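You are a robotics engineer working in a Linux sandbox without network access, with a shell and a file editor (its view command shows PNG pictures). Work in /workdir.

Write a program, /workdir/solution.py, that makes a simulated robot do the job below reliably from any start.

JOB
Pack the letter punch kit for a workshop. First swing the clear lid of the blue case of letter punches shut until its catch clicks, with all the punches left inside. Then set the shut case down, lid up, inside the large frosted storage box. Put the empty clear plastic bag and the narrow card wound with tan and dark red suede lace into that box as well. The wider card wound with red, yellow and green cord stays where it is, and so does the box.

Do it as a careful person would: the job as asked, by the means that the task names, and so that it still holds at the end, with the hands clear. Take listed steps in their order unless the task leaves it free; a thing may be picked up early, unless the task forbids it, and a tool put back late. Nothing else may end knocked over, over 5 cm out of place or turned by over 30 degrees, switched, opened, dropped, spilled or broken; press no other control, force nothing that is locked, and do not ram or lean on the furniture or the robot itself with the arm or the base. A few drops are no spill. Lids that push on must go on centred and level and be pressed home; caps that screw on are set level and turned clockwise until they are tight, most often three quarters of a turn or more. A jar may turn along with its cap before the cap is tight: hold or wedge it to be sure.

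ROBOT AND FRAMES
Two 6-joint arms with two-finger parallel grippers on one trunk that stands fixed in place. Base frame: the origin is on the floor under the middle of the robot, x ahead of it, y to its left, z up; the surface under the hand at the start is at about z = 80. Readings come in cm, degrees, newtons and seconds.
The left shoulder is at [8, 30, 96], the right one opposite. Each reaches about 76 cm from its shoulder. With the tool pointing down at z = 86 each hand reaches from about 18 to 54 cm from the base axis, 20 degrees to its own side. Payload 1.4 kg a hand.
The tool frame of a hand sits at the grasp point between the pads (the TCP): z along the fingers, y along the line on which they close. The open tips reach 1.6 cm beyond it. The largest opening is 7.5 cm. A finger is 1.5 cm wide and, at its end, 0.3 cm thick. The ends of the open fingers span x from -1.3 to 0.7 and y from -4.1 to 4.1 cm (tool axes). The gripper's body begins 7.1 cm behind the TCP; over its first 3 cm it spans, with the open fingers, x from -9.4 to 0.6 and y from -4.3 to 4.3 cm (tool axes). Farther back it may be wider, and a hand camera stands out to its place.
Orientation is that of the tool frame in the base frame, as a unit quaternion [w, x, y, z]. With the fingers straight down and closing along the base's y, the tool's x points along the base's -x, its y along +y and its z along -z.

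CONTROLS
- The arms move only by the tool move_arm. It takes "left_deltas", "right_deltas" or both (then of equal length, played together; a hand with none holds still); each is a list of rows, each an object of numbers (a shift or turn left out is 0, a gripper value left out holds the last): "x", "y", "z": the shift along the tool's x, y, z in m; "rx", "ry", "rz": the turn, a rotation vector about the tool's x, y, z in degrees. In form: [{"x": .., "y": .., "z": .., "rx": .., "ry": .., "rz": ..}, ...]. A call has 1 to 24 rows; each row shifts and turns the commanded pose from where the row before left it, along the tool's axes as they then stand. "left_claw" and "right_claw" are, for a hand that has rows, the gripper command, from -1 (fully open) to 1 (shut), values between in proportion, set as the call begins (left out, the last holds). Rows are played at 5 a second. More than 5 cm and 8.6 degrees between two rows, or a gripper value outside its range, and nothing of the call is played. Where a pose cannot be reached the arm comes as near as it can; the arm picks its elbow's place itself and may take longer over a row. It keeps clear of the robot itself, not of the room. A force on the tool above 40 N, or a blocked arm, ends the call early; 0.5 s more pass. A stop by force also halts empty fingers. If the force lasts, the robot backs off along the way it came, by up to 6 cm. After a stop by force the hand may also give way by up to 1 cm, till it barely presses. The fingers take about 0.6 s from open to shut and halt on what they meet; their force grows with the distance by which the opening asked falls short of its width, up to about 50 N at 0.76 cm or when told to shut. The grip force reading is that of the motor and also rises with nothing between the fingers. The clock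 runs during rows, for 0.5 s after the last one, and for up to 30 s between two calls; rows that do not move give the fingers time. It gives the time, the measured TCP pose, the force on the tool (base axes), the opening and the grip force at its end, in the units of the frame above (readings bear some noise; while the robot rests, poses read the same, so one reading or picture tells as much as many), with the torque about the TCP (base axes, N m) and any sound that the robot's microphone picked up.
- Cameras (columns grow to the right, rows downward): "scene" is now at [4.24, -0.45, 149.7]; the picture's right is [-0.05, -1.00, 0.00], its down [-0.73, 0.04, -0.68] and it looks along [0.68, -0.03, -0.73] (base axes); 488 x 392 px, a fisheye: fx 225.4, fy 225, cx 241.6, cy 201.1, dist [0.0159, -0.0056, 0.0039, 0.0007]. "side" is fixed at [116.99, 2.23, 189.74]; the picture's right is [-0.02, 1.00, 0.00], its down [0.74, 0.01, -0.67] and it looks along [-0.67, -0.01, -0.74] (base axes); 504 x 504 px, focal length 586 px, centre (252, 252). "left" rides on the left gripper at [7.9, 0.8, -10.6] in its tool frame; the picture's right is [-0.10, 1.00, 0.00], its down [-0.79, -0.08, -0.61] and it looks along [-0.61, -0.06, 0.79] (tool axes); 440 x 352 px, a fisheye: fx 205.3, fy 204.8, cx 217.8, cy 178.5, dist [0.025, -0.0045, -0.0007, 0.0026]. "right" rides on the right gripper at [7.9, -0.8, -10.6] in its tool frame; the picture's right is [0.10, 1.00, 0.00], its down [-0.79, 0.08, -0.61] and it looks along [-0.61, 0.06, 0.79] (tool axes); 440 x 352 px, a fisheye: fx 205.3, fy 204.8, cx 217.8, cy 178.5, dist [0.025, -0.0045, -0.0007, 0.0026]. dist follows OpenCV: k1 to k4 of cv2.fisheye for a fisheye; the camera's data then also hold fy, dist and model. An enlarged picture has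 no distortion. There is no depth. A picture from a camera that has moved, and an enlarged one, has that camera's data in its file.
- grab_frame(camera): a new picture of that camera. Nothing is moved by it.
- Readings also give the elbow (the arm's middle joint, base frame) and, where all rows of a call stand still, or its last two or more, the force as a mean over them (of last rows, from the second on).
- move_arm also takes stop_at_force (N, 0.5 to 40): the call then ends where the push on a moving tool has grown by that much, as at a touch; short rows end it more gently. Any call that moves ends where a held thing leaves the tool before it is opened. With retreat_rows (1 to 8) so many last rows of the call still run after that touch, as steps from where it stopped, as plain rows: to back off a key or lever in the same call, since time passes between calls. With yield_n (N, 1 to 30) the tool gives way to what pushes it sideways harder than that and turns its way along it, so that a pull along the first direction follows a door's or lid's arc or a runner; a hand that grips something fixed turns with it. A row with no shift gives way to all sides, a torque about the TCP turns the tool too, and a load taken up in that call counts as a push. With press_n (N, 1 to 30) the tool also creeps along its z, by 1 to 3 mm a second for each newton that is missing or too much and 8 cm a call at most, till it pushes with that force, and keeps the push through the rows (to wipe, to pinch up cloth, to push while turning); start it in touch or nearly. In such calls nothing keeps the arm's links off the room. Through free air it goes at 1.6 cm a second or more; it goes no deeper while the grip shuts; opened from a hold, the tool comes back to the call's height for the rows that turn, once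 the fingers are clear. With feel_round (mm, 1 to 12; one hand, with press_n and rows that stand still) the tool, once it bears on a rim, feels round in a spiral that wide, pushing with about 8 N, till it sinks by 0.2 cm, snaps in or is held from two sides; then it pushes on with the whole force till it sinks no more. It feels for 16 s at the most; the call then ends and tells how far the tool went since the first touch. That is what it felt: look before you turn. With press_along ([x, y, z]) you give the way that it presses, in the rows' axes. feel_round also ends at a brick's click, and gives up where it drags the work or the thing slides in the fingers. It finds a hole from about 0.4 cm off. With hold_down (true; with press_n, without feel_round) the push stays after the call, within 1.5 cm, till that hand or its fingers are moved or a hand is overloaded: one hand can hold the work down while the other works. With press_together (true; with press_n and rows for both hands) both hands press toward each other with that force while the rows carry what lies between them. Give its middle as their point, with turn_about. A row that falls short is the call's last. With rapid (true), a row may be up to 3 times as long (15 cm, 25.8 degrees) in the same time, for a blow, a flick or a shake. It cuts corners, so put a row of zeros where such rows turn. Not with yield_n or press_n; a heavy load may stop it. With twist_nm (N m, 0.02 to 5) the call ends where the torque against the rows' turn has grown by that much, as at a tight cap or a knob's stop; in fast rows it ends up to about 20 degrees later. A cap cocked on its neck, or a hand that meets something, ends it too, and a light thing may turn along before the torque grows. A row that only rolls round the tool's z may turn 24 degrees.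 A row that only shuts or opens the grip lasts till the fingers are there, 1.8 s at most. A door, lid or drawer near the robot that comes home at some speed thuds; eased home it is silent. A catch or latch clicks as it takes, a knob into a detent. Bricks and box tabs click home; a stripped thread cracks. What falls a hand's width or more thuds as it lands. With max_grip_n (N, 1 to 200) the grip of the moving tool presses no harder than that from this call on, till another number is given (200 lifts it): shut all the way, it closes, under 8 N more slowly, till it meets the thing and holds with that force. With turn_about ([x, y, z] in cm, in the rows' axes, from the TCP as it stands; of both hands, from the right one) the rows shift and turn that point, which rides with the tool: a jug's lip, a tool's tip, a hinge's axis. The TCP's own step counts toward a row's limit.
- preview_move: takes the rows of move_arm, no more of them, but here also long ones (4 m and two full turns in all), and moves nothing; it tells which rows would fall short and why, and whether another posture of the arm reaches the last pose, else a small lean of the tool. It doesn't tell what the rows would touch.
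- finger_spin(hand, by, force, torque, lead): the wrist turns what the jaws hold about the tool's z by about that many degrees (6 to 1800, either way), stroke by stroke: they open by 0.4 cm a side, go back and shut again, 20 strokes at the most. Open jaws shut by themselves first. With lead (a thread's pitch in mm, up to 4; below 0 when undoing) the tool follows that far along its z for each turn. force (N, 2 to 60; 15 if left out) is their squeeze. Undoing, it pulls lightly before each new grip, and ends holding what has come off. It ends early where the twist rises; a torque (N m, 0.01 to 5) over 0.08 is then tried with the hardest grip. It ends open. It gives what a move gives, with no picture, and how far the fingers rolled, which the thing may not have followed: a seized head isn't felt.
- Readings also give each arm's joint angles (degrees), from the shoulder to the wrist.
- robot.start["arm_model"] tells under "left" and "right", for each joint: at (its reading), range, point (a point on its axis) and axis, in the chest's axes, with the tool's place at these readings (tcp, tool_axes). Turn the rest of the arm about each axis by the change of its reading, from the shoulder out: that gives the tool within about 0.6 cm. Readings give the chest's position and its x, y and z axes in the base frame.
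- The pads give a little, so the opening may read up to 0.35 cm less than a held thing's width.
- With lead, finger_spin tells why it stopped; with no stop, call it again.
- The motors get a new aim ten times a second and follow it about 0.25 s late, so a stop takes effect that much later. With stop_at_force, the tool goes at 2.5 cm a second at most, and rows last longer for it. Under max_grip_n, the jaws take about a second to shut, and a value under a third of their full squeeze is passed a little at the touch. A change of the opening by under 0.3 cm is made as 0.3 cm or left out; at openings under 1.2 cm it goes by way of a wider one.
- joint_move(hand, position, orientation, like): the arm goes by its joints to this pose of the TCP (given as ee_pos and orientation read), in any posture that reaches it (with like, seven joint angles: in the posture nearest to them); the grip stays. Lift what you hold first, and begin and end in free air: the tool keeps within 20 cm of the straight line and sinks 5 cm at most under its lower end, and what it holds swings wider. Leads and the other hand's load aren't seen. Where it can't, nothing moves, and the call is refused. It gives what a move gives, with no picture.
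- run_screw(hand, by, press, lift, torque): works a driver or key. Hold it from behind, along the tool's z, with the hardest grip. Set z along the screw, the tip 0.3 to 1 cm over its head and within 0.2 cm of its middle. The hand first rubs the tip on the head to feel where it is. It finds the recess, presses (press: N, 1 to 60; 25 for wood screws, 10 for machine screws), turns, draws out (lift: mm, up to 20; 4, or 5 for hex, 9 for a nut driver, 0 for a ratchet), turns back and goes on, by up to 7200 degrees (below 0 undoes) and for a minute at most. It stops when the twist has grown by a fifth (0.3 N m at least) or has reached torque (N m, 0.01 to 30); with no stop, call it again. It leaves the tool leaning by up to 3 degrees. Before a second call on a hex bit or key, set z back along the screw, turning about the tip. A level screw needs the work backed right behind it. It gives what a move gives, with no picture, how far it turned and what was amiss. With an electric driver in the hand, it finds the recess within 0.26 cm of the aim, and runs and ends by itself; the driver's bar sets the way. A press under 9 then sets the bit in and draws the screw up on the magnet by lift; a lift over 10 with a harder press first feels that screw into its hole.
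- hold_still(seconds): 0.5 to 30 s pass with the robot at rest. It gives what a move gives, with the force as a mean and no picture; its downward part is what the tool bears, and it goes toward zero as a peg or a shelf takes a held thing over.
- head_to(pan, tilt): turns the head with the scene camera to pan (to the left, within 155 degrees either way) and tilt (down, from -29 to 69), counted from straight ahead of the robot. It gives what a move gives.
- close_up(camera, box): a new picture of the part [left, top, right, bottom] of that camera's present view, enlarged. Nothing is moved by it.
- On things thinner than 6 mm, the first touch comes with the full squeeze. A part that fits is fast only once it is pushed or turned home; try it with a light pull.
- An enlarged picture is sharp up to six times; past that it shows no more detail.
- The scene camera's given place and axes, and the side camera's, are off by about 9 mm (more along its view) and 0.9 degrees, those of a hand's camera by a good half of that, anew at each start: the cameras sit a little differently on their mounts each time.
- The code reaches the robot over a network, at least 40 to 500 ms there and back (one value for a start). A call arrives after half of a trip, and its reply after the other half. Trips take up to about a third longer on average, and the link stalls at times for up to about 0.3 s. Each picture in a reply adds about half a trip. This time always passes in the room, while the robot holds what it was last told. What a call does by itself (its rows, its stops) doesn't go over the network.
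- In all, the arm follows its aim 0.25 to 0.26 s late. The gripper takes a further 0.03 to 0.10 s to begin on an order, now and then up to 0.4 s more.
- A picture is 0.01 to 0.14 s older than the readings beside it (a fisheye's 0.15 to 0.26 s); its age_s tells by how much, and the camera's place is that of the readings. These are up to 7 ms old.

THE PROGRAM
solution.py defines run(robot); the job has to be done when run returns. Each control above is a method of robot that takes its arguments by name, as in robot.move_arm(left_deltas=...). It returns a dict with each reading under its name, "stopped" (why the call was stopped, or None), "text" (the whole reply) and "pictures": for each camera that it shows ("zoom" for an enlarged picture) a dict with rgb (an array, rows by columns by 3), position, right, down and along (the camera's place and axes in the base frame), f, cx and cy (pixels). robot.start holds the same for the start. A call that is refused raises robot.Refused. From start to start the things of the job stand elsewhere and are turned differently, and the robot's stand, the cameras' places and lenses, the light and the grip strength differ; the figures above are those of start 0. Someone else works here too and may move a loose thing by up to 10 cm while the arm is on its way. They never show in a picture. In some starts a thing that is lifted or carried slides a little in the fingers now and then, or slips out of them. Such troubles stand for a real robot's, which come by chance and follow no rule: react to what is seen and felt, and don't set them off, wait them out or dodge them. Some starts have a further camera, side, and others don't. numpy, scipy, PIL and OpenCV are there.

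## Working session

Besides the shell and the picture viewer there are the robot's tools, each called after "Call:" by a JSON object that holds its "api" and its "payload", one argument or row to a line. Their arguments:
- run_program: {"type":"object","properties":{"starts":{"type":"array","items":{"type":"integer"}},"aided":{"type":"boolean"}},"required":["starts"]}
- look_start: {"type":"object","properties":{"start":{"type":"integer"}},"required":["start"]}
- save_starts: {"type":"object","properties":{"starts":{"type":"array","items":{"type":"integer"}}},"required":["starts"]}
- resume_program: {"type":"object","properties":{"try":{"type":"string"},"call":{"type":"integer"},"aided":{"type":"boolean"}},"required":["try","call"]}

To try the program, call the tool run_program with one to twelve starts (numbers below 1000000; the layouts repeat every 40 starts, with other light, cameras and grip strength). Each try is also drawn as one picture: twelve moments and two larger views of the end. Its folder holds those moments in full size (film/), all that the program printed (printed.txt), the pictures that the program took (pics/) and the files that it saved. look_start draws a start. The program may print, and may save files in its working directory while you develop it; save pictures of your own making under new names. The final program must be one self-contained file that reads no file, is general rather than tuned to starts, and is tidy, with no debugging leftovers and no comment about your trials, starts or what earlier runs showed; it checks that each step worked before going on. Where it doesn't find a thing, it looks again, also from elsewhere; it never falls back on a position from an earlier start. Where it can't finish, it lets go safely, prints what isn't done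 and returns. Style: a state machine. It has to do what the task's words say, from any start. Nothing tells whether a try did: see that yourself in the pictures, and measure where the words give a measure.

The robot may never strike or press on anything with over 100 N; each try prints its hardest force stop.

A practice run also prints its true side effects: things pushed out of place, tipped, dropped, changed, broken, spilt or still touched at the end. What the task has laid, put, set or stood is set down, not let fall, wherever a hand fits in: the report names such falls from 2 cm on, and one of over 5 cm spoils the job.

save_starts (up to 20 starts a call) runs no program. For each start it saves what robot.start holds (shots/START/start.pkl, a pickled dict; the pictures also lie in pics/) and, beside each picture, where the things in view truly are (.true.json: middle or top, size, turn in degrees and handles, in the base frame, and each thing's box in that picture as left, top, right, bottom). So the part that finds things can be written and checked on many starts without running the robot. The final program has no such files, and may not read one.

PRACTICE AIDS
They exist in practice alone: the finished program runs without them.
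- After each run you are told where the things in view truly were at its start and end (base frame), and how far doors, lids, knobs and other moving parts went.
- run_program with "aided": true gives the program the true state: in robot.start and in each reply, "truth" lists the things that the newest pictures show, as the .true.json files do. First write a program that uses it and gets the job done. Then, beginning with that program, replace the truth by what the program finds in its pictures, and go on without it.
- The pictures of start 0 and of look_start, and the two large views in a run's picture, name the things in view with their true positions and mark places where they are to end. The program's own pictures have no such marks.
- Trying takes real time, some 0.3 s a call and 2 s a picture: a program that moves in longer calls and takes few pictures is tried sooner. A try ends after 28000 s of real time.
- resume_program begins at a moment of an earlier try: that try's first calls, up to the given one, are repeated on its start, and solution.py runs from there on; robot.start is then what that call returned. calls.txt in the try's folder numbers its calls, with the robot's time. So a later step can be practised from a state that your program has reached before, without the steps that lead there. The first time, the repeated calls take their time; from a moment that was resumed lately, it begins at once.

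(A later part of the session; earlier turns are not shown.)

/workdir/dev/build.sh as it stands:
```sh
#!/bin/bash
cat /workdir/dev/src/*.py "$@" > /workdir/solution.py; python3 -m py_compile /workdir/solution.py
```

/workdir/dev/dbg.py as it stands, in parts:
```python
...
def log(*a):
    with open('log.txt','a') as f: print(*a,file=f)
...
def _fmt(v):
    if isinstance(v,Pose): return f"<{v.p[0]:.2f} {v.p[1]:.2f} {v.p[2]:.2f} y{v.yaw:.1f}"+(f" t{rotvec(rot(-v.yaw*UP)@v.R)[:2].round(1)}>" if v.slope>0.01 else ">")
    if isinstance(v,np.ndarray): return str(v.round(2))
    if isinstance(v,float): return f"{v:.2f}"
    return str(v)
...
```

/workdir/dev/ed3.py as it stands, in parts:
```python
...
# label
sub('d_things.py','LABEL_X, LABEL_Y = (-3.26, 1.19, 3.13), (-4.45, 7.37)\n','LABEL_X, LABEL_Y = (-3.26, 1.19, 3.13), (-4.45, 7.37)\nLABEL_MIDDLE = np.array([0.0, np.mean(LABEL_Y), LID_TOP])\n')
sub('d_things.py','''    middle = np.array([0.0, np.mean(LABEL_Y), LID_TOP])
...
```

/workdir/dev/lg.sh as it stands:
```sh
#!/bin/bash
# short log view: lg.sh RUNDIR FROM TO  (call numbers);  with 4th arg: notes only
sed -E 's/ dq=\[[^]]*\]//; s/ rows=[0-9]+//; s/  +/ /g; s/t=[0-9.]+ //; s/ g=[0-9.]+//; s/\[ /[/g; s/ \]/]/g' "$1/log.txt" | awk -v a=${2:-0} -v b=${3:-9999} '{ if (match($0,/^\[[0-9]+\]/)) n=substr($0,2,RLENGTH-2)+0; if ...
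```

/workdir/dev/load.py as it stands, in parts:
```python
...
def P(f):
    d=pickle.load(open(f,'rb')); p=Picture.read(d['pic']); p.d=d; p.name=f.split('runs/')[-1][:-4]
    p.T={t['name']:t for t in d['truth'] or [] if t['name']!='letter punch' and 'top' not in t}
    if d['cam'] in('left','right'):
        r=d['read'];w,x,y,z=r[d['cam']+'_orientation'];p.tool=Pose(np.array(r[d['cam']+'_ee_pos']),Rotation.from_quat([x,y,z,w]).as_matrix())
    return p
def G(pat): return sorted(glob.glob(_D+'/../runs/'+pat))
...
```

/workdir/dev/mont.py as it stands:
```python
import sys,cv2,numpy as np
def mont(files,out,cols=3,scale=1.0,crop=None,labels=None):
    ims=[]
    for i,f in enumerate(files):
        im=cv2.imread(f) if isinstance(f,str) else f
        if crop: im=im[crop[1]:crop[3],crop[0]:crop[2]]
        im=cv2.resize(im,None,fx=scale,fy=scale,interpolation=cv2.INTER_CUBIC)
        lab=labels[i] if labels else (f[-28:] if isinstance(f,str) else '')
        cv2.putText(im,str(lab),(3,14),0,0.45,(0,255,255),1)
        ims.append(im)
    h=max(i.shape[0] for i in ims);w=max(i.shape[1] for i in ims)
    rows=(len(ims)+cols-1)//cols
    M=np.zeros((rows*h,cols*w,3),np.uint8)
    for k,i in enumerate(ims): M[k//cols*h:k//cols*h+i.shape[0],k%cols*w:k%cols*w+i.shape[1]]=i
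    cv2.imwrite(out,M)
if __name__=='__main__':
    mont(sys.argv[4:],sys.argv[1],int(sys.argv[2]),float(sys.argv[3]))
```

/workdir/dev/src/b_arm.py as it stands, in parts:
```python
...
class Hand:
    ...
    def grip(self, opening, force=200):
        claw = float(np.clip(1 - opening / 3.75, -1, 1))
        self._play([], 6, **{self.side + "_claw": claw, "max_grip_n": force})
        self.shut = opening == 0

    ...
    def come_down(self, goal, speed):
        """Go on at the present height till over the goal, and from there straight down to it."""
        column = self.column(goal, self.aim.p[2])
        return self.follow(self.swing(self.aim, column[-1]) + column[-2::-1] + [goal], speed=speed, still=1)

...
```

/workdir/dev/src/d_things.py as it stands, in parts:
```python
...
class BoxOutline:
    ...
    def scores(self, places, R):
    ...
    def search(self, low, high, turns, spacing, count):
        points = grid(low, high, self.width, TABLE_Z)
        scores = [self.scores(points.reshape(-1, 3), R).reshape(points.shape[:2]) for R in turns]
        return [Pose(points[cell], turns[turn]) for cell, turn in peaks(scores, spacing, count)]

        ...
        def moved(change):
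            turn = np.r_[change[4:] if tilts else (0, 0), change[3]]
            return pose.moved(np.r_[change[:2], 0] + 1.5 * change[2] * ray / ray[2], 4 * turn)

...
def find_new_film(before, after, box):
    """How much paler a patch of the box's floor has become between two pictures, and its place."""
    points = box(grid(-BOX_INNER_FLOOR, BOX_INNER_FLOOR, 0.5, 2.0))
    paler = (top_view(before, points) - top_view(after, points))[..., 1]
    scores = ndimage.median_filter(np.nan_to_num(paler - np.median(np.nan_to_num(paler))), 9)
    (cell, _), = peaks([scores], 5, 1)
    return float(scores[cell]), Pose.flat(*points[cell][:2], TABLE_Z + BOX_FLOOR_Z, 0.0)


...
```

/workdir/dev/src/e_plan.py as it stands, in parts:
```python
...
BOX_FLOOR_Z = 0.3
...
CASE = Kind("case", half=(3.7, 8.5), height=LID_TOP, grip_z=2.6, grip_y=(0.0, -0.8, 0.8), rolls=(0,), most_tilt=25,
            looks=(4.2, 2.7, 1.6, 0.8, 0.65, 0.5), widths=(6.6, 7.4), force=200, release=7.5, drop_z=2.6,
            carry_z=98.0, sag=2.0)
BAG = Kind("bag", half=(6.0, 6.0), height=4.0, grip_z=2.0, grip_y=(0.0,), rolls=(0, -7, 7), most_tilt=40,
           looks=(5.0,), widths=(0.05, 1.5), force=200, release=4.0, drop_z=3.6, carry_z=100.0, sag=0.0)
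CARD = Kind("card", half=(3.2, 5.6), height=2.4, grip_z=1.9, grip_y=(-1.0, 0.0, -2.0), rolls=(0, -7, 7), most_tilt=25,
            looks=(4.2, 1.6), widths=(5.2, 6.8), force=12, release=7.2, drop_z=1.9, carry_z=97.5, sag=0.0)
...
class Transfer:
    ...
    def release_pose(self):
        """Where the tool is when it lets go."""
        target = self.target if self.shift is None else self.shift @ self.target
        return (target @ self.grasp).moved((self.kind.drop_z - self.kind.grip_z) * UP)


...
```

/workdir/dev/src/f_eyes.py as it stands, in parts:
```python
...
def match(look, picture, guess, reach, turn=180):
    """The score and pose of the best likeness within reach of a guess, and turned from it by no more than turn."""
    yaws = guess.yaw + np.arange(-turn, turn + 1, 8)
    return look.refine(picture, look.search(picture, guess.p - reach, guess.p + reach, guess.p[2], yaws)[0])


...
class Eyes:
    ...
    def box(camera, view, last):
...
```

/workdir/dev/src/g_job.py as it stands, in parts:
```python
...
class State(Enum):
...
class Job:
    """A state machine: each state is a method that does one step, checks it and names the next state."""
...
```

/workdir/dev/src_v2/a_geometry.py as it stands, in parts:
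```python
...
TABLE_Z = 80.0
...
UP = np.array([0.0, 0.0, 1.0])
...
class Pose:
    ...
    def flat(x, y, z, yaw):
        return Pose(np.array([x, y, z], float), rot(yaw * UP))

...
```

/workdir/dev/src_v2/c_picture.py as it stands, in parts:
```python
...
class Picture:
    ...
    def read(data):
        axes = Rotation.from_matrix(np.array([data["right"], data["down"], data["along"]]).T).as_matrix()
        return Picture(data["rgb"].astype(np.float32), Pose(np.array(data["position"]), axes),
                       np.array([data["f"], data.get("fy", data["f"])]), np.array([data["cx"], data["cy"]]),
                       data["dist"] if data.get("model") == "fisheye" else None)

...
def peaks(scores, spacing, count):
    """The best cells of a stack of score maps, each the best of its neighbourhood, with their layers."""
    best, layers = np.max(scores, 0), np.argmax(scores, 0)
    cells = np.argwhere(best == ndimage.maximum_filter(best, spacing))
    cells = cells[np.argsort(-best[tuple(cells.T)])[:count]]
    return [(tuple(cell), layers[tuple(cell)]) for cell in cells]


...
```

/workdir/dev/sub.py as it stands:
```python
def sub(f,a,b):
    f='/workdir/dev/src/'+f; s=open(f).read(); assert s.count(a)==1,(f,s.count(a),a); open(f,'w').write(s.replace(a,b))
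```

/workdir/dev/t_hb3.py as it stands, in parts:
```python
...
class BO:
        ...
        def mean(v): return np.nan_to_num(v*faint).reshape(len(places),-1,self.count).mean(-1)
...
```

Call:
{"api": "run_program", "payload": {
  "starts": [9,17,19,25,27,28,29,30,31,32,33,34],
  "aided": true
}}

```text
start 9: the program ran to its end; ended at 558 s after 261 calls; force stops 0; side effects: none; picture: runs/017_start9/film.png
truly, at the start (base frame, cm): punch case lid middle [44.1, 5.0, 85.7], turned to 105.0 degrees (shut 0.0, open 105.0); letter punch case middle [37.3, 5.0, 81.4], turned -90.0 degrees; frosted storage box top [36.4, -28.3, 80.3], turned -84.0 degrees; clear cord bag middle [37.5, 24.0, 81.2]; frosted storage box middle [36.4, -28.3, 85.2], turned -84.0 degrees; suede lace card middle [31.6, 43.2, 81.2], turned 54.0 degrees; letter punch middle [39.5, 12.5, 82.6], turned -90.0 degrees; letter punch middle [37.5, 12.5, 82.6], turned -90.0 degrees; letter punch middle [35.5, 12.5, 82.6], turned -90.0 degrees; letter punch middle [39.5, 11.0, 82.6], turned -90.0 degrees; letter punch middle [37.5, 11.0, 82.6], turned -90.0 degrees; letter punch middle [35.5, 11.0, 82.6], turned -90.0 degrees; letter punch middle [39.5, 9.5, 82.6], turned -90.0 degrees; letter punch middle [37.5, 9.5, 82.6], turned -90.0 degrees; letter punch middle [35.5, 9.5, 82.6], turned -90.0 degrees; letter punch middle [39.5, 8.0, 82.6], turned -90.0 degrees
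truly, at the end (base frame, cm): punch case lid middle [35.7, -22.9, 85.1], turned to -0.0 degrees (shut 0.0, open 105.0); letter punch case middle [35.5, -22.9, 81.8], turned -84.0 degrees; frosted storage box top [36.4, -28.3, 80.3], turned -84.0 degrees; clear cord bag middle [38.5, -40.0, 80.9]; frosted storage box middle [36.4, -28.3, 85.2], turned -84.0 degrees; suede lace card middle [37.1, -37.9, 81.8], turned 5.0 degrees; letter punch middle [34.4, -30.6, 83.0], turned -84.0 degrees; letter punch middle [34.2, -29.1, 83.0], turned -85.0 degrees; letter punch middle [34.1, -27.6, 83.0], turned -85.0 degrees; letter punch middle [36.4, -30.4, 83.0], turned -85.0 degrees; letter punch middle [36.3, -28.9, 83.0], turned -85.0 degrees; letter punch middle [33.9, -26.1, 83.0], turned -84.0 degrees; letter punch middle [33.8, -24.6, 83.0], turned -84.0 degrees; letter punch middle [38.5, -30.2, 83.0], turned -84.0 degrees; letter punch middle [38.3, -28.7, 83.0], turned -84.0 degrees
truly, parts that move: punch case lid turns from 0 (shut) to 105 (open) degrees: 105 at the start, -0 to 105 on the way, -0 at the end; coil winder crank turns from 0 (shut) to 360 (open) degrees: 0 at the start, 0 to 0 on the way, 0 at the end; copper wire reel turns from 0 (shut) to 360 (open) degrees: 0 at the start, 0 to 0 on the way, 0 at the end; punch guide turns from 0 (shut) to 100 (open) degrees: -0 at the start, -0 to -0 on the way, -0 at the end
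The kit is packed.

start 17: the program ran to its end; ended at 581 s after 318 calls; force stops 0; side effects: none; picture: runs/017_start17/film.png
truly, at the start (base frame, cm): punch case lid middle [54.1, 0.0, 85.7], turned to 105.0 degrees (shut 0.0, open 105.0); letter punch case middle [47.3, 0.0, 81.4], turned -90.0 degrees; frosted storage box top [44.9, -30.1, 80.3], turned -90.0 degrees; clear cord bag middle [47.5, 19.0, 81.2]; frosted storage box middle [44.9, -30.1, 85.2], turned -90.0 degrees; suede lace card middle [39.2, 44.2, 81.2], turned 96.0 degrees; letter punch middle [45.5, -7.5, 82.6], turned -90.0 degrees; letter punch middle [45.5, 7.5, 82.6], turned -90.0 degrees; letter punch middle [47.5, -7.5, 82.6], turned -90.0 degrees; letter punch middle [47.5, 7.5, 82.6], turned -90.0 degrees; letter punch middle [49.5, -7.5, 82.6], turned -90.0 degrees; letter punch middle [49.5, 7.5, 82.6], turned -90.0 degrees; letter punch middle [45.5, -6.0, 82.6], turned -90.0 degrees; letter punch middle [45.5, 6.0, 82.6], turned -90.0 degrees; letter punch middle [47.5, -6.0, 82.6], turned -90.0 degrees; letter punch middle [47.5, 6.0, 82.6], turned -90.0 degrees
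truly, at the end (base frame, cm): punch case lid middle [45.5, -36.6, 85.1], turned to -0.0 degrees (shut 0.0, open 105.0); letter punch case middle [45.3, -36.7, 81.8], turned -90.0 degrees; frosted storage box top [44.9, -30.1, 80.3], turned -90.0 degrees; clear cord bag middle [44.3, -23.2, 80.9]; frosted storage box middle [44.9, -30.1, 85.2], turned -90.0 degrees; suede lace card middle [45.0, -21.2, 81.8], turned -2.0 degrees; letter punch middle [43.6, -44.2, 83.0], turned -90.0 degrees; letter punch middle [43.6, -42.7, 83.0], turned -90.0 degrees; letter punch middle [43.6, -41.2, 83.0], turned -90.0 degrees
truly, parts that move: punch case lid turns from 0 (shut) to 105 (open) degrees: 105 at the start, -0 to 105 on the way, -0 at the end; coil winder crank turns from 0 (shut) to 360 (open) degrees: 0 at the start, 0 to 0 on the way, 0 at the end; copper wire reel turns from 0 (shut) to 360 (open) degrees: 0 at the start, 0 to 0 on the way, 0 at the end; spray bottle trigger turns from 0 (shut) to 20 (open) degrees: -0 at the start, -0 to -0 on the way, -0 at the end
The kit is packed.

start 19: the program ran to its end; ended at 634 s after 273 calls; force stops 0; side effects: none; picture: runs/017_start19/film.png
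truly, at the start (base frame, cm): punch case lid middle [49.1, 5.0, 85.7], turned to 105.0 degrees (shut 0.0, open 105.0); letter punch case middle [42.3, 5.0, 81.4], turned -90.0 degrees; frosted storage box top [39.5, -32.8, 80.3], turned -106.0 degrees; clear cord bag middle [42.5, 24.0, 81.2]; frosted storage box middle [39.5, -32.8, 85.2], turned -106.0 degrees; suede lace card middle [40.9, 52.4, 81.2], turned -171.0 degrees; letter punch middle [40.5, 12.5, 82.6], turned -90.0 degrees; letter punch middle [42.5, 12.5, 82.6], turned -90.0 degrees; letter punch middle [44.5, 12.5, 82.6], turned -90.0 degrees; letter punch middle [40.5, 11.0, 82.6], turned -90.0 degrees; letter punch middle [42.5, 11.0, 82.6], turned -90.0 degrees; letter punch middle [44.5, 11.0, 82.6], turned -90.0 degrees; letter punch middle [40.5, 9.5, 82.6], turned -90.0 degrees; letter punch middle [42.5, 9.5, 82.6], turned -90.0 degrees; letter punch middle [44.5, 9.5, 82.6], turned -90.0 degrees; letter punch middle [40.5, 8.0, 82.6], turned -90.0 degrees
truly, at the end (base frame, cm): punch case lid middle [38.4, -39.0, 85.1], turned to -0.0 degrees (shut 0.0, open 105.0); letter punch case middle [38.6, -39.0, 81.8], turned 74.0 degrees; frosted storage box top [39.5, -32.8, 80.3], turned -106.0 degrees; clear cord bag middle [41.9, -25.9, 80.8]; frosted storage box middle [39.5, -32.8, 85.2], turned -106.0 degrees; suede lace card middle [42.2, -23.9, 82.0], turned 161.0 degrees; letter punch middle [34.4, -45.7, 83.0], turned 74.0 degrees; letter punch middle [34.8, -44.2, 83.0], turned 74.0 degrees; letter punch middle [35.2, -42.8, 83.0], turned 74.0 degrees; letter punch middle [36.3, -46.2, 83.0], turned 74.0 degrees; letter punch middle [35.6, -41.3, 83.0], turned 74.0 degrees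; letter punch middle [36.0, -39.9, 83.0], turned 74.0 degrees; letter punch middle [38.2, -46.8, 83.0], turned 74.0 degrees; letter punch middle [36.4, -38.4, 83.0], turned 74.0 degrees; letter punch middle [37.9, -40.4, 83.0], turned 74.0 degrees; letter punch middle [36.9, -37.0, 83.0], turned 74.0 degrees
truly, parts that move: punch case lid turns from 0 (shut) to 105 (open) degrees: 105 at the start, -0 to 105 on the way, -0 at the end; coil winder crank turns from 0 (shut) to 360 (open) degrees: 0 at the start, 0 to 0 on the way, 0 at the end; copper wire reel turns from 0 (shut) to 360 (open) degrees: 0 at the start, 0 to 0 on the way, 0 at the end; spray bottle trigger turns from 0 (shut) to 20 (open) degrees: -0 at the start, -0 to -0 on the way, -0 at the end; ultrasonic cleaner start key slides from 0 (shut) to 2 (open) mm: -0 at the start, -0 to -0 on the way, -0 at the end
The kit is packed.

start 25: the program ran to its end; ended at 590 s after 251 calls; force stops 0; side effects: none; picture: runs/017_start25/film.png
truly, at the start (base frame, cm): punch case lid middle [49.1, 10.0, 85.7], turned to 105.0 degrees (shut 0.0, open 105.0); letter punch case middle [42.3, 10.0, 81.4], turned -90.0 degrees; frosted storage box top [42.5, -27.1, 80.3], turned 103.0 degrees; clear cord bag middle [42.5, 29.0, 81.2]; frosted storage box middle [42.5, -27.1, 85.2], turned 103.0 degrees; suede lace card middle [47.3, 50.3, 81.2], turned 50.0 degrees; letter punch middle [40.5, 17.5, 82.6], turned -90.0 degrees; letter punch middle [42.5, 17.5, 82.6], turned -90.0 degrees; letter punch middle [44.5, 17.5, 82.6], turned -90.0 degrees; letter punch middle [40.5, 16.0, 82.6], turned -90.0 degrees; letter punch middle [42.5, 16.0, 82.6], turned -90.0 degrees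; letter punch middle [44.5, 16.0, 82.6], turned -90.0 degrees; letter punch middle [40.5, 14.5, 82.6], turned -90.0 degrees; letter punch middle [42.5, 14.5, 82.6], turned -90.0 degrees; letter punch middle [44.5, 14.5, 82.6], turned -90.0 degrees; letter punch middle [40.5, 13.0, 82.6], turned -90.0 degrees
truly, at the end (base frame, cm): punch case lid middle [41.5, -20.7, 85.1], turned to -0.0 degrees (shut 0.0, open 105.0); letter punch case middle [41.3, -20.7, 81.8], turned -78.0 degrees; frosted storage box top [42.5, -27.1, 80.3], turned 103.0 degrees; clear cord bag middle [43.2, -36.4, 80.7]; frosted storage box middle [42.5, -27.1, 85.2], turned 103.0 degrees; suede lace card middle [43.9, -35.7, 81.9], turned 10.0 degrees
truly, parts that move: punch case lid turns from 0 (shut) to 105 (open) degrees: 105 at the start, -0 to 105 on the way, -0 at the end; coil winder crank turns from 0 (shut) to 360 (open) degrees: 0 at the start, 0 to 0 on the way, 0 at the end; copper wire reel turns from 0 (shut) to 360 (open) degrees: 0 at the start, 0 to 0 on the way, 0 at the end; punch guide turns from 0 (shut) to 100 (open) degrees: -0 at the start, -0 to -0 on the way, -0 at the end; ultrasonic cleaner start key slides from 0 (shut) to 2 (open) mm: -0 at the start, -0 to -0 on the way, -0 at the end; spray bottle trigger turns from 0 (shut) to 20 (open) degrees: -0 at the start, -0 to -0 on the way, -0 at the end
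The kit is packed.

start 27: the program ran to its end; ended at 608 s after 311 calls; force stops 0; side effects: none; picture: runs/017_start27/film.png
truly, at the start (base frame, cm): punch case lid middle [49.1, 5.0, 85.7], turned to 105.0 degrees (shut 0.0, open 105.0); letter punch case middle [42.3, 5.0, 81.4], turned -90.0 degrees; frosted storage box top [40.6, -32.1, 80.3], turned -105.0 degrees; clear cord bag middle [42.5, 24.0, 81.2]; frosted storage box middle [40.6, -32.1, 85.2], turned -105.0 degrees; suede lace card middle [44.3, 46.1, 81.2], turned 115.0 degrees; letter punch middle [40.5, 12.5, 82.6], turned -90.0 degrees; letter punch middle [42.5, 12.5, 82.6], turned -90.0 degrees; letter punch middle [44.5, 12.5, 82.6], turned -90.0 degrees; letter punch middle [40.5, 11.0, 82.6], turned -90.0 degrees; letter punch middle [42.5, 11.0, 82.6], turned -90.0 degrees; letter punch middle [44.5, 11.0, 82.6], turned -90.0 degrees; letter punch middle [40.5, 9.5, 82.6], turned -90.0 degrees; letter punch middle [42.5, 9.5, 82.6], turned -90.0 degrees; letter punch middle [44.5, 9.5, 82.6], turned -90.0 degrees; letter punch middle [40.5, 8.0, 82.6], turned -90.0 degrees
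truly, at the end (base frame, cm): punch case lid middle [40.2, -38.5, 85.1], turned to -0.0 degrees (shut 0.0, open 105.0); letter punch case middle [40.4, -38.5, 81.8], turned 75.0 degrees; frosted storage box top [40.6, -32.1, 80.3], turned -105.0 degrees; clear cord bag middle [37.8, -22.7, 81.4]; frosted storage box middle [40.6, -32.1, 85.2], turned -105.0 degrees; suede lace card middle [42.6, -23.2, 81.7], turned 160.0 degrees; letter punch middle [36.2, -45.3, 83.0], turned 75.0 degrees; letter punch middle [36.6, -43.8, 83.0], turned 75.0 degrees; letter punch middle [37.0, -42.3, 83.0], turned 75.0 degrees; letter punch middle [38.2, -45.7, 83.0], turned 75.0 degrees; letter punch middle [37.4, -40.9, 83.0], turned 75.0 degrees; letter punch middle [38.6, -44.3, 83.0], turned 75.0 degrees; letter punch middle [39.0, -42.8, 83.0], turned 75.0 degrees; letter punch middle [40.2, -46.2, 83.0], turned 77.0 degrees
truly, parts that move: punch case lid turns from 0 (shut) to 105 (open) degrees: 105 at the start, -0 to 105 on the way, -0 at the end; coil winder crank turns from 0 (shut) to 360 (open) degrees: 0 at the start, 0 to 0 on the way, 0 at the end; copper wire reel turns from 0 (shut) to 360 (open) degrees: 0 at the start, 0 to 0 on the way, 0 at the end; spray bottle trigger turns from 0 (shut) to 20 (open) degrees: -0 at the start, -0 to -0 on the way, -0 at the end
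The kit is packed.

start 28: the program ran to its end; ended at 409 s after 214 calls; force stops 0; side effects: none; picture: runs/017_start28/film.png
truly, at the start (base frame, cm): punch case lid middle [49.1, -15.0, 85.7], turned to 105.0 degrees (shut 0.0, open 105.0); letter punch case middle [42.3, -15.0, 81.4], turned -90.0 degrees; frosted storage box top [40.5, -53.9, 80.3], turned -72.0 degrees; clear cord bag middle [42.5, 4.0, 81.2]; frosted storage box middle [40.5, -53.9, 85.2], turned -72.0 degrees; suede lace card middle [48.3, 20.7, 81.2], turned 85.0 degrees; letter punch middle [40.5, -22.5, 82.6], turned -90.0 degrees; letter punch middle [42.5, -22.5, 82.6], turned -90.0 degrees; letter punch middle [44.5, -22.5, 82.6], turned -90.0 degrees; letter punch middle [40.5, -21.0, 82.6], turned -90.0 degrees; letter punch middle [42.5, -21.0, 82.6], turned -90.0 degrees; letter punch middle [44.5, -21.0, 82.6], turned -90.0 degrees; letter punch middle [40.5, -19.5, 82.6], turned -90.0 degrees; letter punch middle [42.5, -19.5, 82.6], turned -90.0 degrees; letter punch middle [44.5, -19.5, 82.6], turned -90.0 degrees; letter punch middle [40.5, -18.0, 82.6], turned -90.0 degrees
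truly, at the end (base frame, cm): punch case lid middle [42.9, -60.5, 85.1], turned to -0.0 degrees (shut 0.0, open 105.0); letter punch case middle [43.1, -60.4, 81.8], turned 108.0 degrees; frosted storage box top [40.5, -53.9, 80.3], turned -72.0 degrees; clear cord bag middle [37.7, -44.9, 80.8]; frosted storage box middle [40.5, -53.9, 85.2], turned -72.0 degrees; suede lace card middle [37.1, -45.4, 82.1], turned -170.0 degrees; letter punch middle [38.6, -53.9, 83.0], turned 108.0 degrees; letter punch middle [39.1, -55.4, 83.0], turned 108.0 degrees; letter punch middle [39.6, -56.8, 83.0], turned 108.0 degrees; letter punch middle [40.0, -58.2, 83.0], turned 108.0 degrees; letter punch middle [40.5, -53.3, 83.0], turned 108.0 degrees; letter punch middle [40.5, -59.7, 83.0], turned 108.0 degrees; letter punch middle [41.0, -54.7, 83.0], turned 108.0 degrees; letter punch middle [41.5, -56.2, 83.0], turned 108.0 degrees; letter punch middle [41.0, -61.1, 83.0], turned 108.0 degrees; letter punch middle [41.9, -57.6, 83.0], turned 108.0 degrees
truly, parts that move: punch case lid turns from 0 (shut) to 105 (open) degrees: 105 at the start, -0 to 105 on the way, -0 at the end; coil winder crank turns from 0 (shut) to 360 (open) degrees: 0 at the start, 0 to 0 on the way, 0 at the end; copper wire reel turns from 0 (shut) to 360 (open) degrees: 0 at the start, 0 to 0 on the way, 0 at the end; spray bottle trigger turns from 0 (shut) to 20 (open) degrees: -0 at the start, -0 to -0 on the way, -0 at the end; ultrasonic cleaner start key slides from 0 (shut) to 2 (open) mm: -0 at the start, -0 to -0 on the way, -0 at the end
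The kit is packed.

start 29: the program ran to its end; ended at 518 s after 248 calls; force stops 0; side effects: none; picture: runs/017_start29/film.png
truly, at the start (base frame, cm): punch case lid middle [49.1, 0.0, 85.7], turned to 105.0 degrees (shut 0.0, open 105.0); letter punch case middle [42.3, 0.0, 81.4], turned -90.0 degrees; clear cord bag middle [42.5, 19.0, 81.2]; frosted storage box middle [45.1, -43.3, 85.2], turned -95.0 degrees; suede lace card middle [35.3, 44.9, 81.2], turned 172.0 degrees; letter punch middle [40.5, 7.5, 82.6], turned -90.0 degrees; letter punch middle [42.5, 7.5, 82.6], turned -90.0 degrees; letter punch middle [44.5, 7.5, 82.6], turned -90.0 degrees; letter punch middle [40.5, 6.0, 82.6], turned -90.0 degrees; letter punch middle [42.5, 6.0, 82.6], turned -90.0 degrees; letter punch middle [44.5, 6.0, 82.6], turned -90.0 degrees; letter punch middle [40.5, -7.5, 82.6], turned -90.0 degrees; letter punch middle [40.5, 4.5, 82.6], turned -90.0 degrees; letter punch middle [42.5, -7.5, 82.6], turned -90.0 degrees; letter punch middle [42.5, 4.5, 82.6], turned -90.0 degrees; letter punch middle [44.5, 4.5, 82.6], turned -90.0 degrees
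truly, at the end (base frame, cm): punch case lid middle [44.8, -49.6, 85.1], turned to -0.0 degrees (shut 0.0, open 105.0); letter punch case middle [44.9, -49.5, 81.8], turned 86.0 degrees; frosted storage box top [45.1, -43.3, 80.3], turned -95.0 degrees; clear cord bag middle [50.7, -34.2, 81.7]; frosted storage box middle [45.1, -43.3, 85.2], turned -95.0 degrees; suede lace card middle [45.6, -34.4, 81.6], turned -10.0 degrees; letter punch middle [42.1, -56.9, 83.0], turned 86.0 degrees; letter punch middle [42.3, -55.4, 83.0], turned 86.0 degrees; letter punch middle [42.4, -53.9, 83.0], turned 86.0 degrees; letter punch middle [42.5, -52.4, 83.0], turned 86.0 degrees; letter punch middle [42.6, -50.9, 83.0], turned 86.0 degrees; letter punch middle [42.7, -49.4, 83.0], turned 86.0 degrees; letter punch middle [42.8, -47.9, 83.0], turned 86.0 degrees; letter punch middle [43.0, -46.4, 83.0], turned 86.0 degrees; letter punch middle [43.1, -44.9, 83.0], turned 86.0 degrees; letter punch middle [43.2, -43.4, 83.0], turned 86.0 degrees
truly, parts that move: punch case lid turns from 0 (shut) to 105 (open) degrees: 105 at the start, -0 to 105 on the way, -0 at the end; coil winder crank turns from 0 (shut) to 360 (open) degrees: 0 at the start, 0 to 0 on the way, 0 at the end; copper wire reel turns from 0 (shut) to 360 (open) degrees: 0 at the start, 0 to 0 on the way, 0 at the end; spray bottle trigger turns from 0 (shut) to 20 (open) degrees: -0 at the start, -0 to -0 on the way, -0 at the end; ultrasonic cleaner start key slides from 0 (shut) to 2 (open) mm: -0 at the start, -0 to -0 on the way, -0 at the end; punch guide turns from 0 (shut) to 100 (open) degrees: -0 at the start, -0 to -0 on the way, -0 at the end
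The kit is packed.

start 30: the program ran to its end; ended at 510 s after 270 calls; force stops 0; side effects: none; picture: runs/017_start30/film.png
truly, at the start (base frame, cm): punch case lid middle [54.1, 0.0, 85.7], turned to 105.0 degrees (shut 0.0, open 105.0); letter punch case middle [47.3, 0.0, 81.4], turned -90.0 degrees; frosted storage box top [45.2, -38.2, 80.3], turned -83.0 degrees; clear cord bag middle [47.5, 19.0, 81.2]; frosted storage box middle [45.2, -38.2, 85.2], turned -83.0 degrees; suede lace card middle [50.1, 43.1, 81.2], turned 21.0 degrees; letter punch middle [45.5, 7.5, 82.6], turned -90.0 degrees; letter punch middle [45.5, -7.5, 82.6], turned -90.0 degrees; letter punch middle [47.5, 7.5, 82.6], turned -90.0 degrees; letter punch middle [47.5, -7.5, 82.6], turned -90.0 degrees; letter punch middle [49.5, 7.5, 82.6], turned -90.0 degrees; letter punch middle [49.5, -7.5, 82.6], turned -90.0 degrees; letter punch middle [45.5, 6.0, 82.6], turned -90.0 degrees; letter punch middle [45.5, -6.0, 82.6], turned -90.0 degrees; letter punch middle [47.5, 6.0, 82.6], turned -90.0 degrees; letter punch middle [47.5, -6.0, 82.6], turned -90.0 degrees
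truly, at the end (base frame, cm): punch case lid middle [47.0, -44.0, 85.1], turned to -0.0 degrees (shut 0.0, open 105.0); letter punch case middle [47.2, -44.0, 81.8], turned 97.0 degrees; frosted storage box top [45.2, -38.2, 80.3], turned -83.0 degrees; clear cord bag middle [47.4, -29.7, 81.0]; frosted storage box middle [45.2, -38.2, 85.2], turned -83.0 degrees; suede lace card middle [43.5, -29.4, 81.7], turned 4.0 degrees; letter punch middle [45.6, -48.7, 83.0], turned 97.0 degrees; letter punch middle [45.4, -47.2, 83.0], turned 97.0 degrees; letter punch middle [45.7, -50.2, 83.0], turned 97.0 degrees; letter punch middle [45.2, -45.7, 83.0], turned 97.0 degrees; letter punch middle [45.9, -51.7, 83.0], turned 97.0 degrees; letter punch middle [45.0, -44.2, 83.0], turned 97.0 degrees; letter punch middle [44.9, -42.8, 83.0], turned 97.0 degrees; letter punch middle [44.7, -41.3, 83.0], turned 97.0 degrees; letter punch middle [44.5, -39.8, 83.0], turned 97.0 degrees
truly, parts that move: punch case lid turns from 0 (shut) to 105 (open) degrees: 105 at the start, -0 to 105 on the way, -0 at the end; coil winder crank turns from 0 (shut) to 360 (open) degrees: 0 at the start, 0 to 0 on the way, 0 at the end; copper wire reel turns from 0 (shut) to 360 (open) degrees: 0 at the start, 0 to 0 on the way, 0 at the end; spray bottle trigger turns from 0 (shut) to 20 (open) degrees: -0 at the start, -0 to -0 on the way, -0 at the end; ultrasonic cleaner start key slides from 0 (shut) to 2 (open) mm: -0 at the start, -0 to -0 on the way, -0 at the end
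The kit is packed.

start 31: the program ran to its end; ended at 317 s after 169 calls; force stops 0; side effects: none; picture: runs/017_start31/film.png
truly, at the start (base frame, cm): punch case lid middle [44.1, 5.0, 85.7], turned to 105.0 degrees (shut 0.0, open 105.0); letter punch case middle [37.3, 5.0, 81.4], turned -90.0 degrees; frosted storage box top [38.0, -23.5, 80.3], turned -102.0 degrees; clear cord bag middle [37.5, 24.0, 81.2]; frosted storage box middle [38.0, -23.5, 85.2], turned -102.0 degrees; suede lace card middle [39.0, 43.8, 81.2], turned -159.0 degrees; letter punch middle [39.5, 12.5, 82.6], turned -90.0 degrees; letter punch middle [37.5, 12.5, 82.6], turned -90.0 degrees; letter punch middle [35.5, 12.5, 82.6], turned -90.0 degrees; letter punch middle [39.5, 11.0, 82.6], turned -90.0 degrees; letter punch middle [37.5, 11.0, 82.6], turned -90.0 degrees; letter punch middle [35.5, 11.0, 82.6], turned -90.0 degrees; letter punch middle [39.5, 9.5, 82.6], turned -90.0 degrees; letter punch middle [37.5, 9.5, 82.6], turned -90.0 degrees; letter punch middle [35.5, 9.5, 82.6], turned -90.0 degrees; letter punch middle [39.5, 8.0, 82.6], turned -90.0 degrees
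truly, at the end (base frame, cm): punch case lid middle [37.7, -31.2, 85.1], turned to -0.0 degrees (shut 0.0, open 105.0); letter punch case middle [37.5, -31.2, 81.8], turned -102.0 degrees; frosted storage box top [38.0, -23.9, 80.3], turned -102.0 degrees; clear cord bag middle [40.9, -14.7, 82.4]; frosted storage box middle [38.0, -23.9, 85.2], turned -102.0 degrees; suede lace card middle [39.0, 43.8, 81.2], turned -159.0 degrees; letter punch middle [34.2, -38.2, 83.0], turned -102.0 degrees; letter punch middle [34.5, -36.7, 83.0], turned -102.0 degrees; letter punch middle [36.2, -38.6, 83.0], turned -102.0 degrees; letter punch middle [34.8, -35.2, 83.0], turned -102.0 degrees; letter punch middle [36.5, -37.1, 83.0], turned -102.0 degrees; letter punch middle [38.1, -39.1, 83.0], turned -101.0 degrees; letter punch middle [36.8, -35.7, 83.0], turned -102.0 degrees; letter punch middle [38.5, -37.6, 83.0], turned -102.0 degrees
truly, parts that move: punch case lid turns from 0 (shut) to 105 (open) degrees: 105 at the start, -0 to 105 on the way, -0 at the end; coil winder crank turns from 0 (shut) to 360 (open) degrees: 0 at the start, 0 to 0 on the way, 0 at the end
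Not done: the bag was not seen in the box; the card was not seen in the box

start 32: the program ran to its end; ended at 673 s after 307 calls; force stops 0; side effects: none; picture: runs/017_start32/film.png
truly, at the start (base frame, cm): punch case lid middle [54.1, 0.0, 85.7], turned to 105.0 degrees (shut 0.0, open 105.0); letter punch case middle [47.3, 0.0, 81.4], turned -90.0 degrees; frosted storage box top [46.9, -31.8, 80.3], turned -109.0 degrees; clear cord bag middle [47.5, 19.0, 81.2]; frosted storage box middle [46.9, -31.8, 85.2], turned -109.0 degrees; suede lace card middle [50.8, 41.1, 81.2], turned 105.0 degrees; letter punch middle [45.5, 7.5, 82.6], turned -90.0 degrees; letter punch middle [47.5, 7.5, 82.6], turned -90.0 degrees; letter punch middle [49.5, 7.5, 82.6], turned -90.0 degrees; letter punch middle [45.5, 6.0, 82.6], turned -90.0 degrees; letter punch middle [47.5, 6.0, 82.6], turned -90.0 degrees; letter punch middle [49.5, 6.0, 82.6], turned -90.0 degrees; letter punch middle [45.5, 4.5, 82.6], turned -90.0 degrees; letter punch middle [47.5, 4.5, 82.6], turned -90.0 degrees; letter punch middle [45.5, -7.5, 82.6], turned -90.0 degrees; letter punch middle [49.5, 4.5, 82.6], turned -90.0 degrees
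truly, at the end (base frame, cm): punch case lid middle [51.2, -25.7, 85.1], turned to -0.0 degrees (shut 0.0, open 105.0); letter punch case middle [51.4, -25.8, 81.8], turned 70.0 degrees; frosted storage box top [46.9, -31.8, 80.3], turned -109.0 degrees; clear cord bag middle [42.5, -39.3, 81.2]; frosted storage box middle [46.9, -31.8, 85.2], turned -109.0 degrees; suede lace card middle [43.6, -39.7, 82.1], turned 160.0 degrees
truly, parts that move: punch case lid turns from 0 (shut) to 105 (open) degrees: 105 at the start, -0 to 105 on the way, -0 at the end; coil winder crank turns from 0 (shut) to 360 (open) degrees: 0 at the start, 0 to 0 on the way, 0 at the end; copper wire reel turns from 0 (shut) to 360 (open) degrees: 0 at the start, 0 to 0 on the way, 0 at the end; spray bottle trigger turns from 0 (shut) to 20 (open) degrees: -0 at the start, -0 to -0 on the way, -0 at the end
The kit is packed.

start 33: the program ran to its end; ended at 554 s after 276 calls; force stops 0; side effects: none; picture: runs/017_start33/film.png
truly, at the start (base frame, cm): punch case lid middle [44.1, 10.0, 85.7], turned to 105.0 degrees (shut 0.0, open 105.0); letter punch case middle [37.3, 10.0, 81.4], turned -90.0 degrees; frosted storage box top [37.9, -26.0, 80.3], turned -81.0 degrees; clear cord bag middle [37.5, 29.0, 81.2]; frosted storage box middle [37.9, -26.0, 85.2], turned -81.0 degrees; suede lace card middle [36.4, 40.7, 81.2], turned -85.0 degrees; letter punch middle [39.5, 17.5, 82.6], turned -90.0 degrees; letter punch middle [37.5, 17.5, 82.6], turned -90.0 degrees; letter punch middle [35.5, 17.5, 82.6], turned -90.0 degrees; letter punch middle [39.5, 16.0, 82.6], turned -90.0 degrees; letter punch middle [37.5, 16.0, 82.6], turned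 -90.0 degrees; letter punch middle [35.5, 16.0, 82.6], turned -90.0 degrees; letter punch middle [39.5, 14.5, 82.6], turned -90.0 degrees; letter punch middle [37.5, 14.5, 82.6], turned -90.0 degrees; letter punch middle [35.5, 14.5, 82.6], turned -90.0 degrees; letter punch middle [39.5, 13.0, 82.6], turned -90.0 degrees
truly, at the end (base frame, cm): punch case lid middle [36.6, -20.0, 85.1], turned to -0.0 degrees (shut 0.0, open 105.0); letter punch case middle [36.4, -20.0, 81.8], turned -82.0 degrees; frosted storage box top [37.9, -26.0, 80.3], turned -81.0 degrees; clear cord bag middle [42.6, -35.8, 81.2]; frosted storage box middle [37.9, -26.0, 85.2], turned -81.0 degrees; suede lace card middle [38.7, -35.6, 81.7], turned 7.0 degrees; letter punch middle [35.8, -27.7, 83.0], turned -82.0 degrees; letter punch middle [35.6, -26.3, 83.0], turned -81.0 degrees
truly, parts that move: punch case lid turns from 0 (shut) to 105 (open) degrees: 105 at the start, -0 to 105 on the way, -0 at the end; coil winder crank turns from 0 (shut) to 360 (open) degrees: 0 at the start, 0 to 0 on the way, 0 at the end; copper wire reel turns from 0 (shut) to 360 (open) degrees: 0 at the start, 0 to 0 on the way, 0 at the end; punch guide turns from 0 (shut) to 100 (open) degrees: -0 at the start, -0 to -0 on the way, -0 at the end
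The kit is packed.

start 34: the program ran to its end; ended at 549 s after 284 calls; force stops 0; side effects: none; picture: runs/017_start34/film.png
truly, at the start (base frame, cm): punch case lid middle [49.1, 5.0, 85.7], turned to 105.0 degrees (shut 0.0, open 105.0); letter punch case middle [42.3, 5.0, 81.4], turned -90.0 degrees; frosted storage box top [39.3, -31.4, 80.3], turned 103.0 degrees; clear cord bag middle [42.5, 24.0, 81.2]; frosted storage box middle [39.3, -31.4, 85.2], turned 103.0 degrees; suede lace card middle [40.5, 50.1, 81.2], turned 49.0 degrees; letter punch middle [40.5, 12.5, 82.6], turned -90.0 degrees; letter punch middle [42.5, 12.5, 82.6], turned -90.0 degrees; letter punch middle [44.5, 12.5, 82.6], turned -90.0 degrees; letter punch middle [40.5, 11.0, 82.6], turned -90.0 degrees; letter punch middle [42.5, 11.0, 82.6], turned -90.0 degrees; letter punch middle [44.5, 11.0, 82.6], turned -90.0 degrees; letter punch middle [40.5, 9.5, 82.6], turned -90.0 degrees; letter punch middle [42.5, 9.5, 82.6], turned -90.0 degrees; letter punch middle [44.5, 9.5, 82.6], turned -90.0 degrees; letter punch middle [40.5, 8.0, 82.6], turned -90.0 degrees
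truly, at the end (base frame, cm): punch case lid middle [38.1, -25.8, 85.1], turned to -0.0 degrees (shut 0.0, open 105.0); letter punch case middle [37.9, -25.9, 81.8], turned -77.0 degrees; frosted storage box top [39.3, -31.4, 80.3], turned 103.0 degrees; clear cord bag middle [41.1, -38.9, 80.7]; frosted storage box middle [39.3, -31.4, 85.2], turned 103.0 degrees; suede lace card middle [41.0, -39.8, 81.9], turned -165.0 degrees; letter punch middle [37.8, -33.7, 83.0], turned -77.0 degrees; letter punch middle [37.5, -32.2, 83.0], turned -77.0 degrees; letter punch middle [37.1, -30.7, 83.0], turned -77.0 degrees; letter punch middle [36.8, -29.3, 83.0], turned -77.0 degrees; letter punch middle [39.8, -33.2, 83.0], turned -77.0 degrees; letter punch middle [36.4, -27.8, 83.0], turned -77.0 degrees; letter punch middle [39.5, -31.7, 83.0], turned -77.0 degrees; letter punch middle [36.1, -26.3, 83.0], turned -77.0 degrees; letter punch middle [41.8, -32.7, 83.0], turned -77.0 degrees; letter punch middle [41.4, -31.3, 83.0], turned -77.0 degrees
truly, parts that move: punch case lid turns from 0 (shut) to 105 (open) degrees: 105 at the start, -0 to 105 on the way, -0 at the end; coil winder crank turns from 0 (shut) to 360 (open) degrees: 0 at the start, 0 to 0 on the way, 0 at the end; copper wire reel turns from 0 (shut) to 360 (open) degrees: 0 at the start, 0 to 0 on the way, 0 at the end; punch guide turns from 0 (shut) to 100 (open) degrees: -0 at the start, -0 to -0 on the way, -0 at the end; spray bottle trigger turns from 0 (shut) to 20 (open) degrees: -0 at the start, -0 to -0 on the way, -0 at the end; ultrasonic cleaner start key slides from 0 (shut) to 2 (open) mm: -0 at the start, -0 to -0 on the way, -0 at the end
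The kit is packed.
```

```bash
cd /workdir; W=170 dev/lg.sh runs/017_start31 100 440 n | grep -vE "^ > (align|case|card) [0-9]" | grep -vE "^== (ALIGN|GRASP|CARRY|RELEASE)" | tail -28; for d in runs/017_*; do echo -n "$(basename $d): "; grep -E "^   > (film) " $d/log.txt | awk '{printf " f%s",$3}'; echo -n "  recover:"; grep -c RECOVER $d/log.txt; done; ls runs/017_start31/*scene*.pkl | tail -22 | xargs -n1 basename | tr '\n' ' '
```

```text
 > hand bag 0.69 <38.94 23.62 80.00 y0.0>
 > grasped [0.05 -0.08 2.05]
== LIFT
== SET_DOWN
 > set down [0.04 -0. 0.1]
== SURVEY
[128] TRUTH BAG [[34.8, 6.6, 81.7], 84.9]
 > box 0.77 <38.24 -22.62 79.84 y-12.3>
 > bag 0.83 <35.68 7.14 80.00 y0.0>
 > film 0.00 <42.14 -38.99 80.30 y0.0>
 > plan bag 1.94 1.94
== SIGHT_BOX
 > hand box 0.63 <38.46 -22.72 80.22 y-14.2>
== APPROACH bag right src [35.7 7.1 80.] 75 tgt [39.9 -14.5 80.3] 168 box tilt 25
 > hand bag 0.77 <34.86 6.00 80.00 y0.0>
 > grasped [0.08 -0.15 2.07]
== LIFT
[154] TRUTH BAG [[40.6, -14.3, 101.0], 104.6]
 > box moved 0.78 0.79 <38.20 -22.60 79.91 y-12.3>
== SET_DOWN
 > set down [0.1 0.04 0.1]
== SURVEY
[165] TRUTH BAG [[40.9, -14.7, 82.4], 85.9]
 > box 0.76 <38.28 -22.66 79.78 y-12.3>
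 > bag 0.57 <59.58 49.50 80.00 y0.0>
 > film 0.18 <42.30 -7.83 80.30 y0.0>
 > plan bag -0.25 -0.25
== GIVE_UP
017_start17:  f0.00 f0.24 f0.24 f0.27  recover:1
017_start19:  f0.00 f0.17 f0.17 f0.31  recover:0
017_start25:  f0.01 f0.14 f0.14 f0.27  recover:0
017_start27:  f0.01 f0.17 f0.16 f0.29  recover:1
017_start28:  f0.17 f0.17 f0.27  recover:0
017_start29:  f0.01 f0.21 f0.22 f0.27  recover:0
017_start30:  f0.01 f0.20 f0.19 f0.23  recover:0
017_start31:  f0.00 f0.18  recover:0
017_start32:  f0.01 f0.12 f0.12 f0.20  recover:0
017_start33:  f0.01 f0.14 f0.15 f0.24  recover:0
017_start34:  f0.01 f0.17 f0.16 f0.21  recover:1
017_start9:  f0.01 f0.16 f0.16 f0.19  recover:0
p016_scene.pkl p017_scene.pkl p037_scene.pkl p038_scene.pkl p039_scene.pkl p040_scene.pkl p074_scene.pkl p093_scene.pkl p094_scene.pkl p095_scene.pkl p096_scene.pkl p097_scene.pkl p128_scene.pkl p129_scene.pkl p130_scene.pkl p131_scene.pkl p132_scene.pkl p154_scene.pkl p165_scene.pkl p166_scene.pkl p167_scene.pkl p168_scene.pkl 
```

```bash
cd /workdir/dev; cat > ed4.py <<'EOF'
from sub import sub
sub('d_things.py','''    scores = ndimage.median_filter(np.nan_to_num(paler - np.median(np.nan_to_num(paler))), 9)
    (cell, _), = peaks([scores], 5, 1)
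    return float(scores[cell]), Pose.flat(*points[cell][:2], TABLE_Z + BOX_FLOOR_Z, 0.0)''',
'''    scores = ndimage.median_filter(np.nan_to_num(paler - np.median(np.nan_to_num(paler))), 9)[4:-4, 4:-4]
    place = points[4:-4, 4:-4][scores >= scores.max() - 0.5 * abs(scores.max())].mean(0)
    return float(scores.max()), Pose.flat(*place[:2], TABLE_Z + BOX_FLOOR_Z, 0.0)''')
EOF
python3 ed4.py; cat > t_film.py <<'EOF'
from load import *
import re
for d in G('01[67]_*'):
    L=open(d+'/log.txt').read().split('\n');before=None;o=[];last=None;box=None
    for i,l in enumerate(L):
        m=re.match(r'\[(\d+)\] pic scene *($|TRUTH)',l)
        if m:
            p=P(f'{d}/p{int(m[1]):03d}_scene.pkl')
            if L[i-1].startswith('   > plan bag'): before=p
            else: last=p
        if l.startswith('   > box '):
            m=re.search(r'<(\S+) (\S+) \S+ y(\S+)>',l)
            if m and 'moved' not in l: box=Pose.flat(float(m[1]),float(m[2]),80,float(m[3]))
        if l.startswith('   > film') and len(o)<3 and np.allclose(last.camera.R,before.camera.R,atol=0.02):
            c,q=find_new_film(before,last,box);t=last.T.get('clear cord bag',{}).get('centre',[0,0,0])
            o.append(f'{c:.3f}'+(f'({q.p[0]-t[0]:.1f},{q.p[1]-t[1]:.1f})' if c>0.03 else ''))
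    print(d[-7:],*o[:2],end=' | ')
EOF
python3 t_film.py
```

```text
start15 0.154(-1.5,3.4) 0.153(-1.5,3.5) | start16 0.003 0.162(-0.1,-0.8) | start17 | start18 0.192(-1.6,4.3) 0.197(-1.6,4.4) | start19 0.004 0.127(1.6,2.4) | start20 0.074(-1.0,3.6) 0.077(-1.0,3.5) | start24 0.005 0.118(1.0,0.4) | start45 0.005 0.247(1.3,1.9) | start57 0.010 0.164(-1.4,-0.0) | _start7 0.010 0.158(-0.1,0.1) | _start8 0.134(0.9,1.8) 0.132(1.0,1.8) | _start9 0.006 0.008 | start17 0.003 0.241(-0.1,-0.4) | start19 0.005 0.172(1.8,0.7) | start25 0.004 0.142(-0.2,0.3) | start27 0.009 0.164(0.2,0.4) | start28 0.177(0.0,-2.0) 0.174(0.0,-1.8) | start29 0.015 0.209(1.1,-1.9) | start30 0.012 0.192(2.0,1.5) | start31 0.003 0.151(0.4,0.2) | start32 0.004 0.114(-1.0,0.4) | start33 0.007 0.142(-0.6,-1.1) | start34 0.007 0.167(0.8,0.7) | _start9 0.008 0.153(-4.4,3.2) | 
```

```bash
cd /workdir/dev; cat > injA.py <<'EOF'

_done=Counter()
_sd=Job.set_down
def _drop(self):
    t=self.transfer
    if t.into_box and not _done[t.kind]:
        _done[t.kind]+=1
        goal=t.release_pose(); inward=(self.bench.box.p-t.target.p)*[1,1,0]*(0.3 if t.kind is CASE else 0)
        t.hand.come_down(goal.moved(inward+(4.0+t.kind.sag)*UP),1.5)
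        log('INJECT drop'); t.hand.grip(t.kind.release)
        return State.RECOVER
    return _sd(self)
Job.set_down=_drop
_sv=Eyes.survey
def _miss(self,camera,bench,last_box,expected):
    if camera is self.scene and _done['survey']<4:
        _done['survey']+=1
        if _done['survey']<4: return
        _sv(self,camera,bench,last_box,expected); bench.things.pop(CARD,None); bench.things.pop(CASE,None); bench.things.pop(BAG,None); bench.box=None; log('INJECT miss')
    else:
        _sv(self,camera,bench,last_box,expected)
        if camera is not self.scene: log('SEARCH gives',_fmt(bench.box),{k.name:_fmt(v) for k,v in bench.things.items()})
Eyes.survey=_miss
EOF
cat > injB.py <<'EOF'

_done=Counter()
_ap=Job.approach
def _moved(self):
    t=self.transfer;_done[t.kind]+=1
    if _done[t.kind]==1: t.source=t.source.moved(np.array([-4.0,6.5,0]));log('INJECT moved before')
    return _ap(self)
Job.approach=_moved
_fh=Eyes.from_hand
def _late(self,hand,kind,guess,look,near):
    seen=_fh(self,hand,kind,guess,look,near)
    if seen is not None and not near and _done[kind]==2: log('INJECT moved late');seen=seen.moved(np.array([-4.0,4.0,0]))
    return seen
Eyes.from_hand=_late
_sd=Job.set_down
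def _short(self):
    t=self.transfer
    if t.into_box and t.kind is CASE and not _done['short']:
        _done['short']+=1;t.target=t.target.moved((self.bench.box.p-t.target.p)*[1,1,0]*0.55);log('INJECT short')
    return _sd(self)
Job.set_down=_short
EOF
./build.sh dbg.py injA.py
```

```text
(no output)
```

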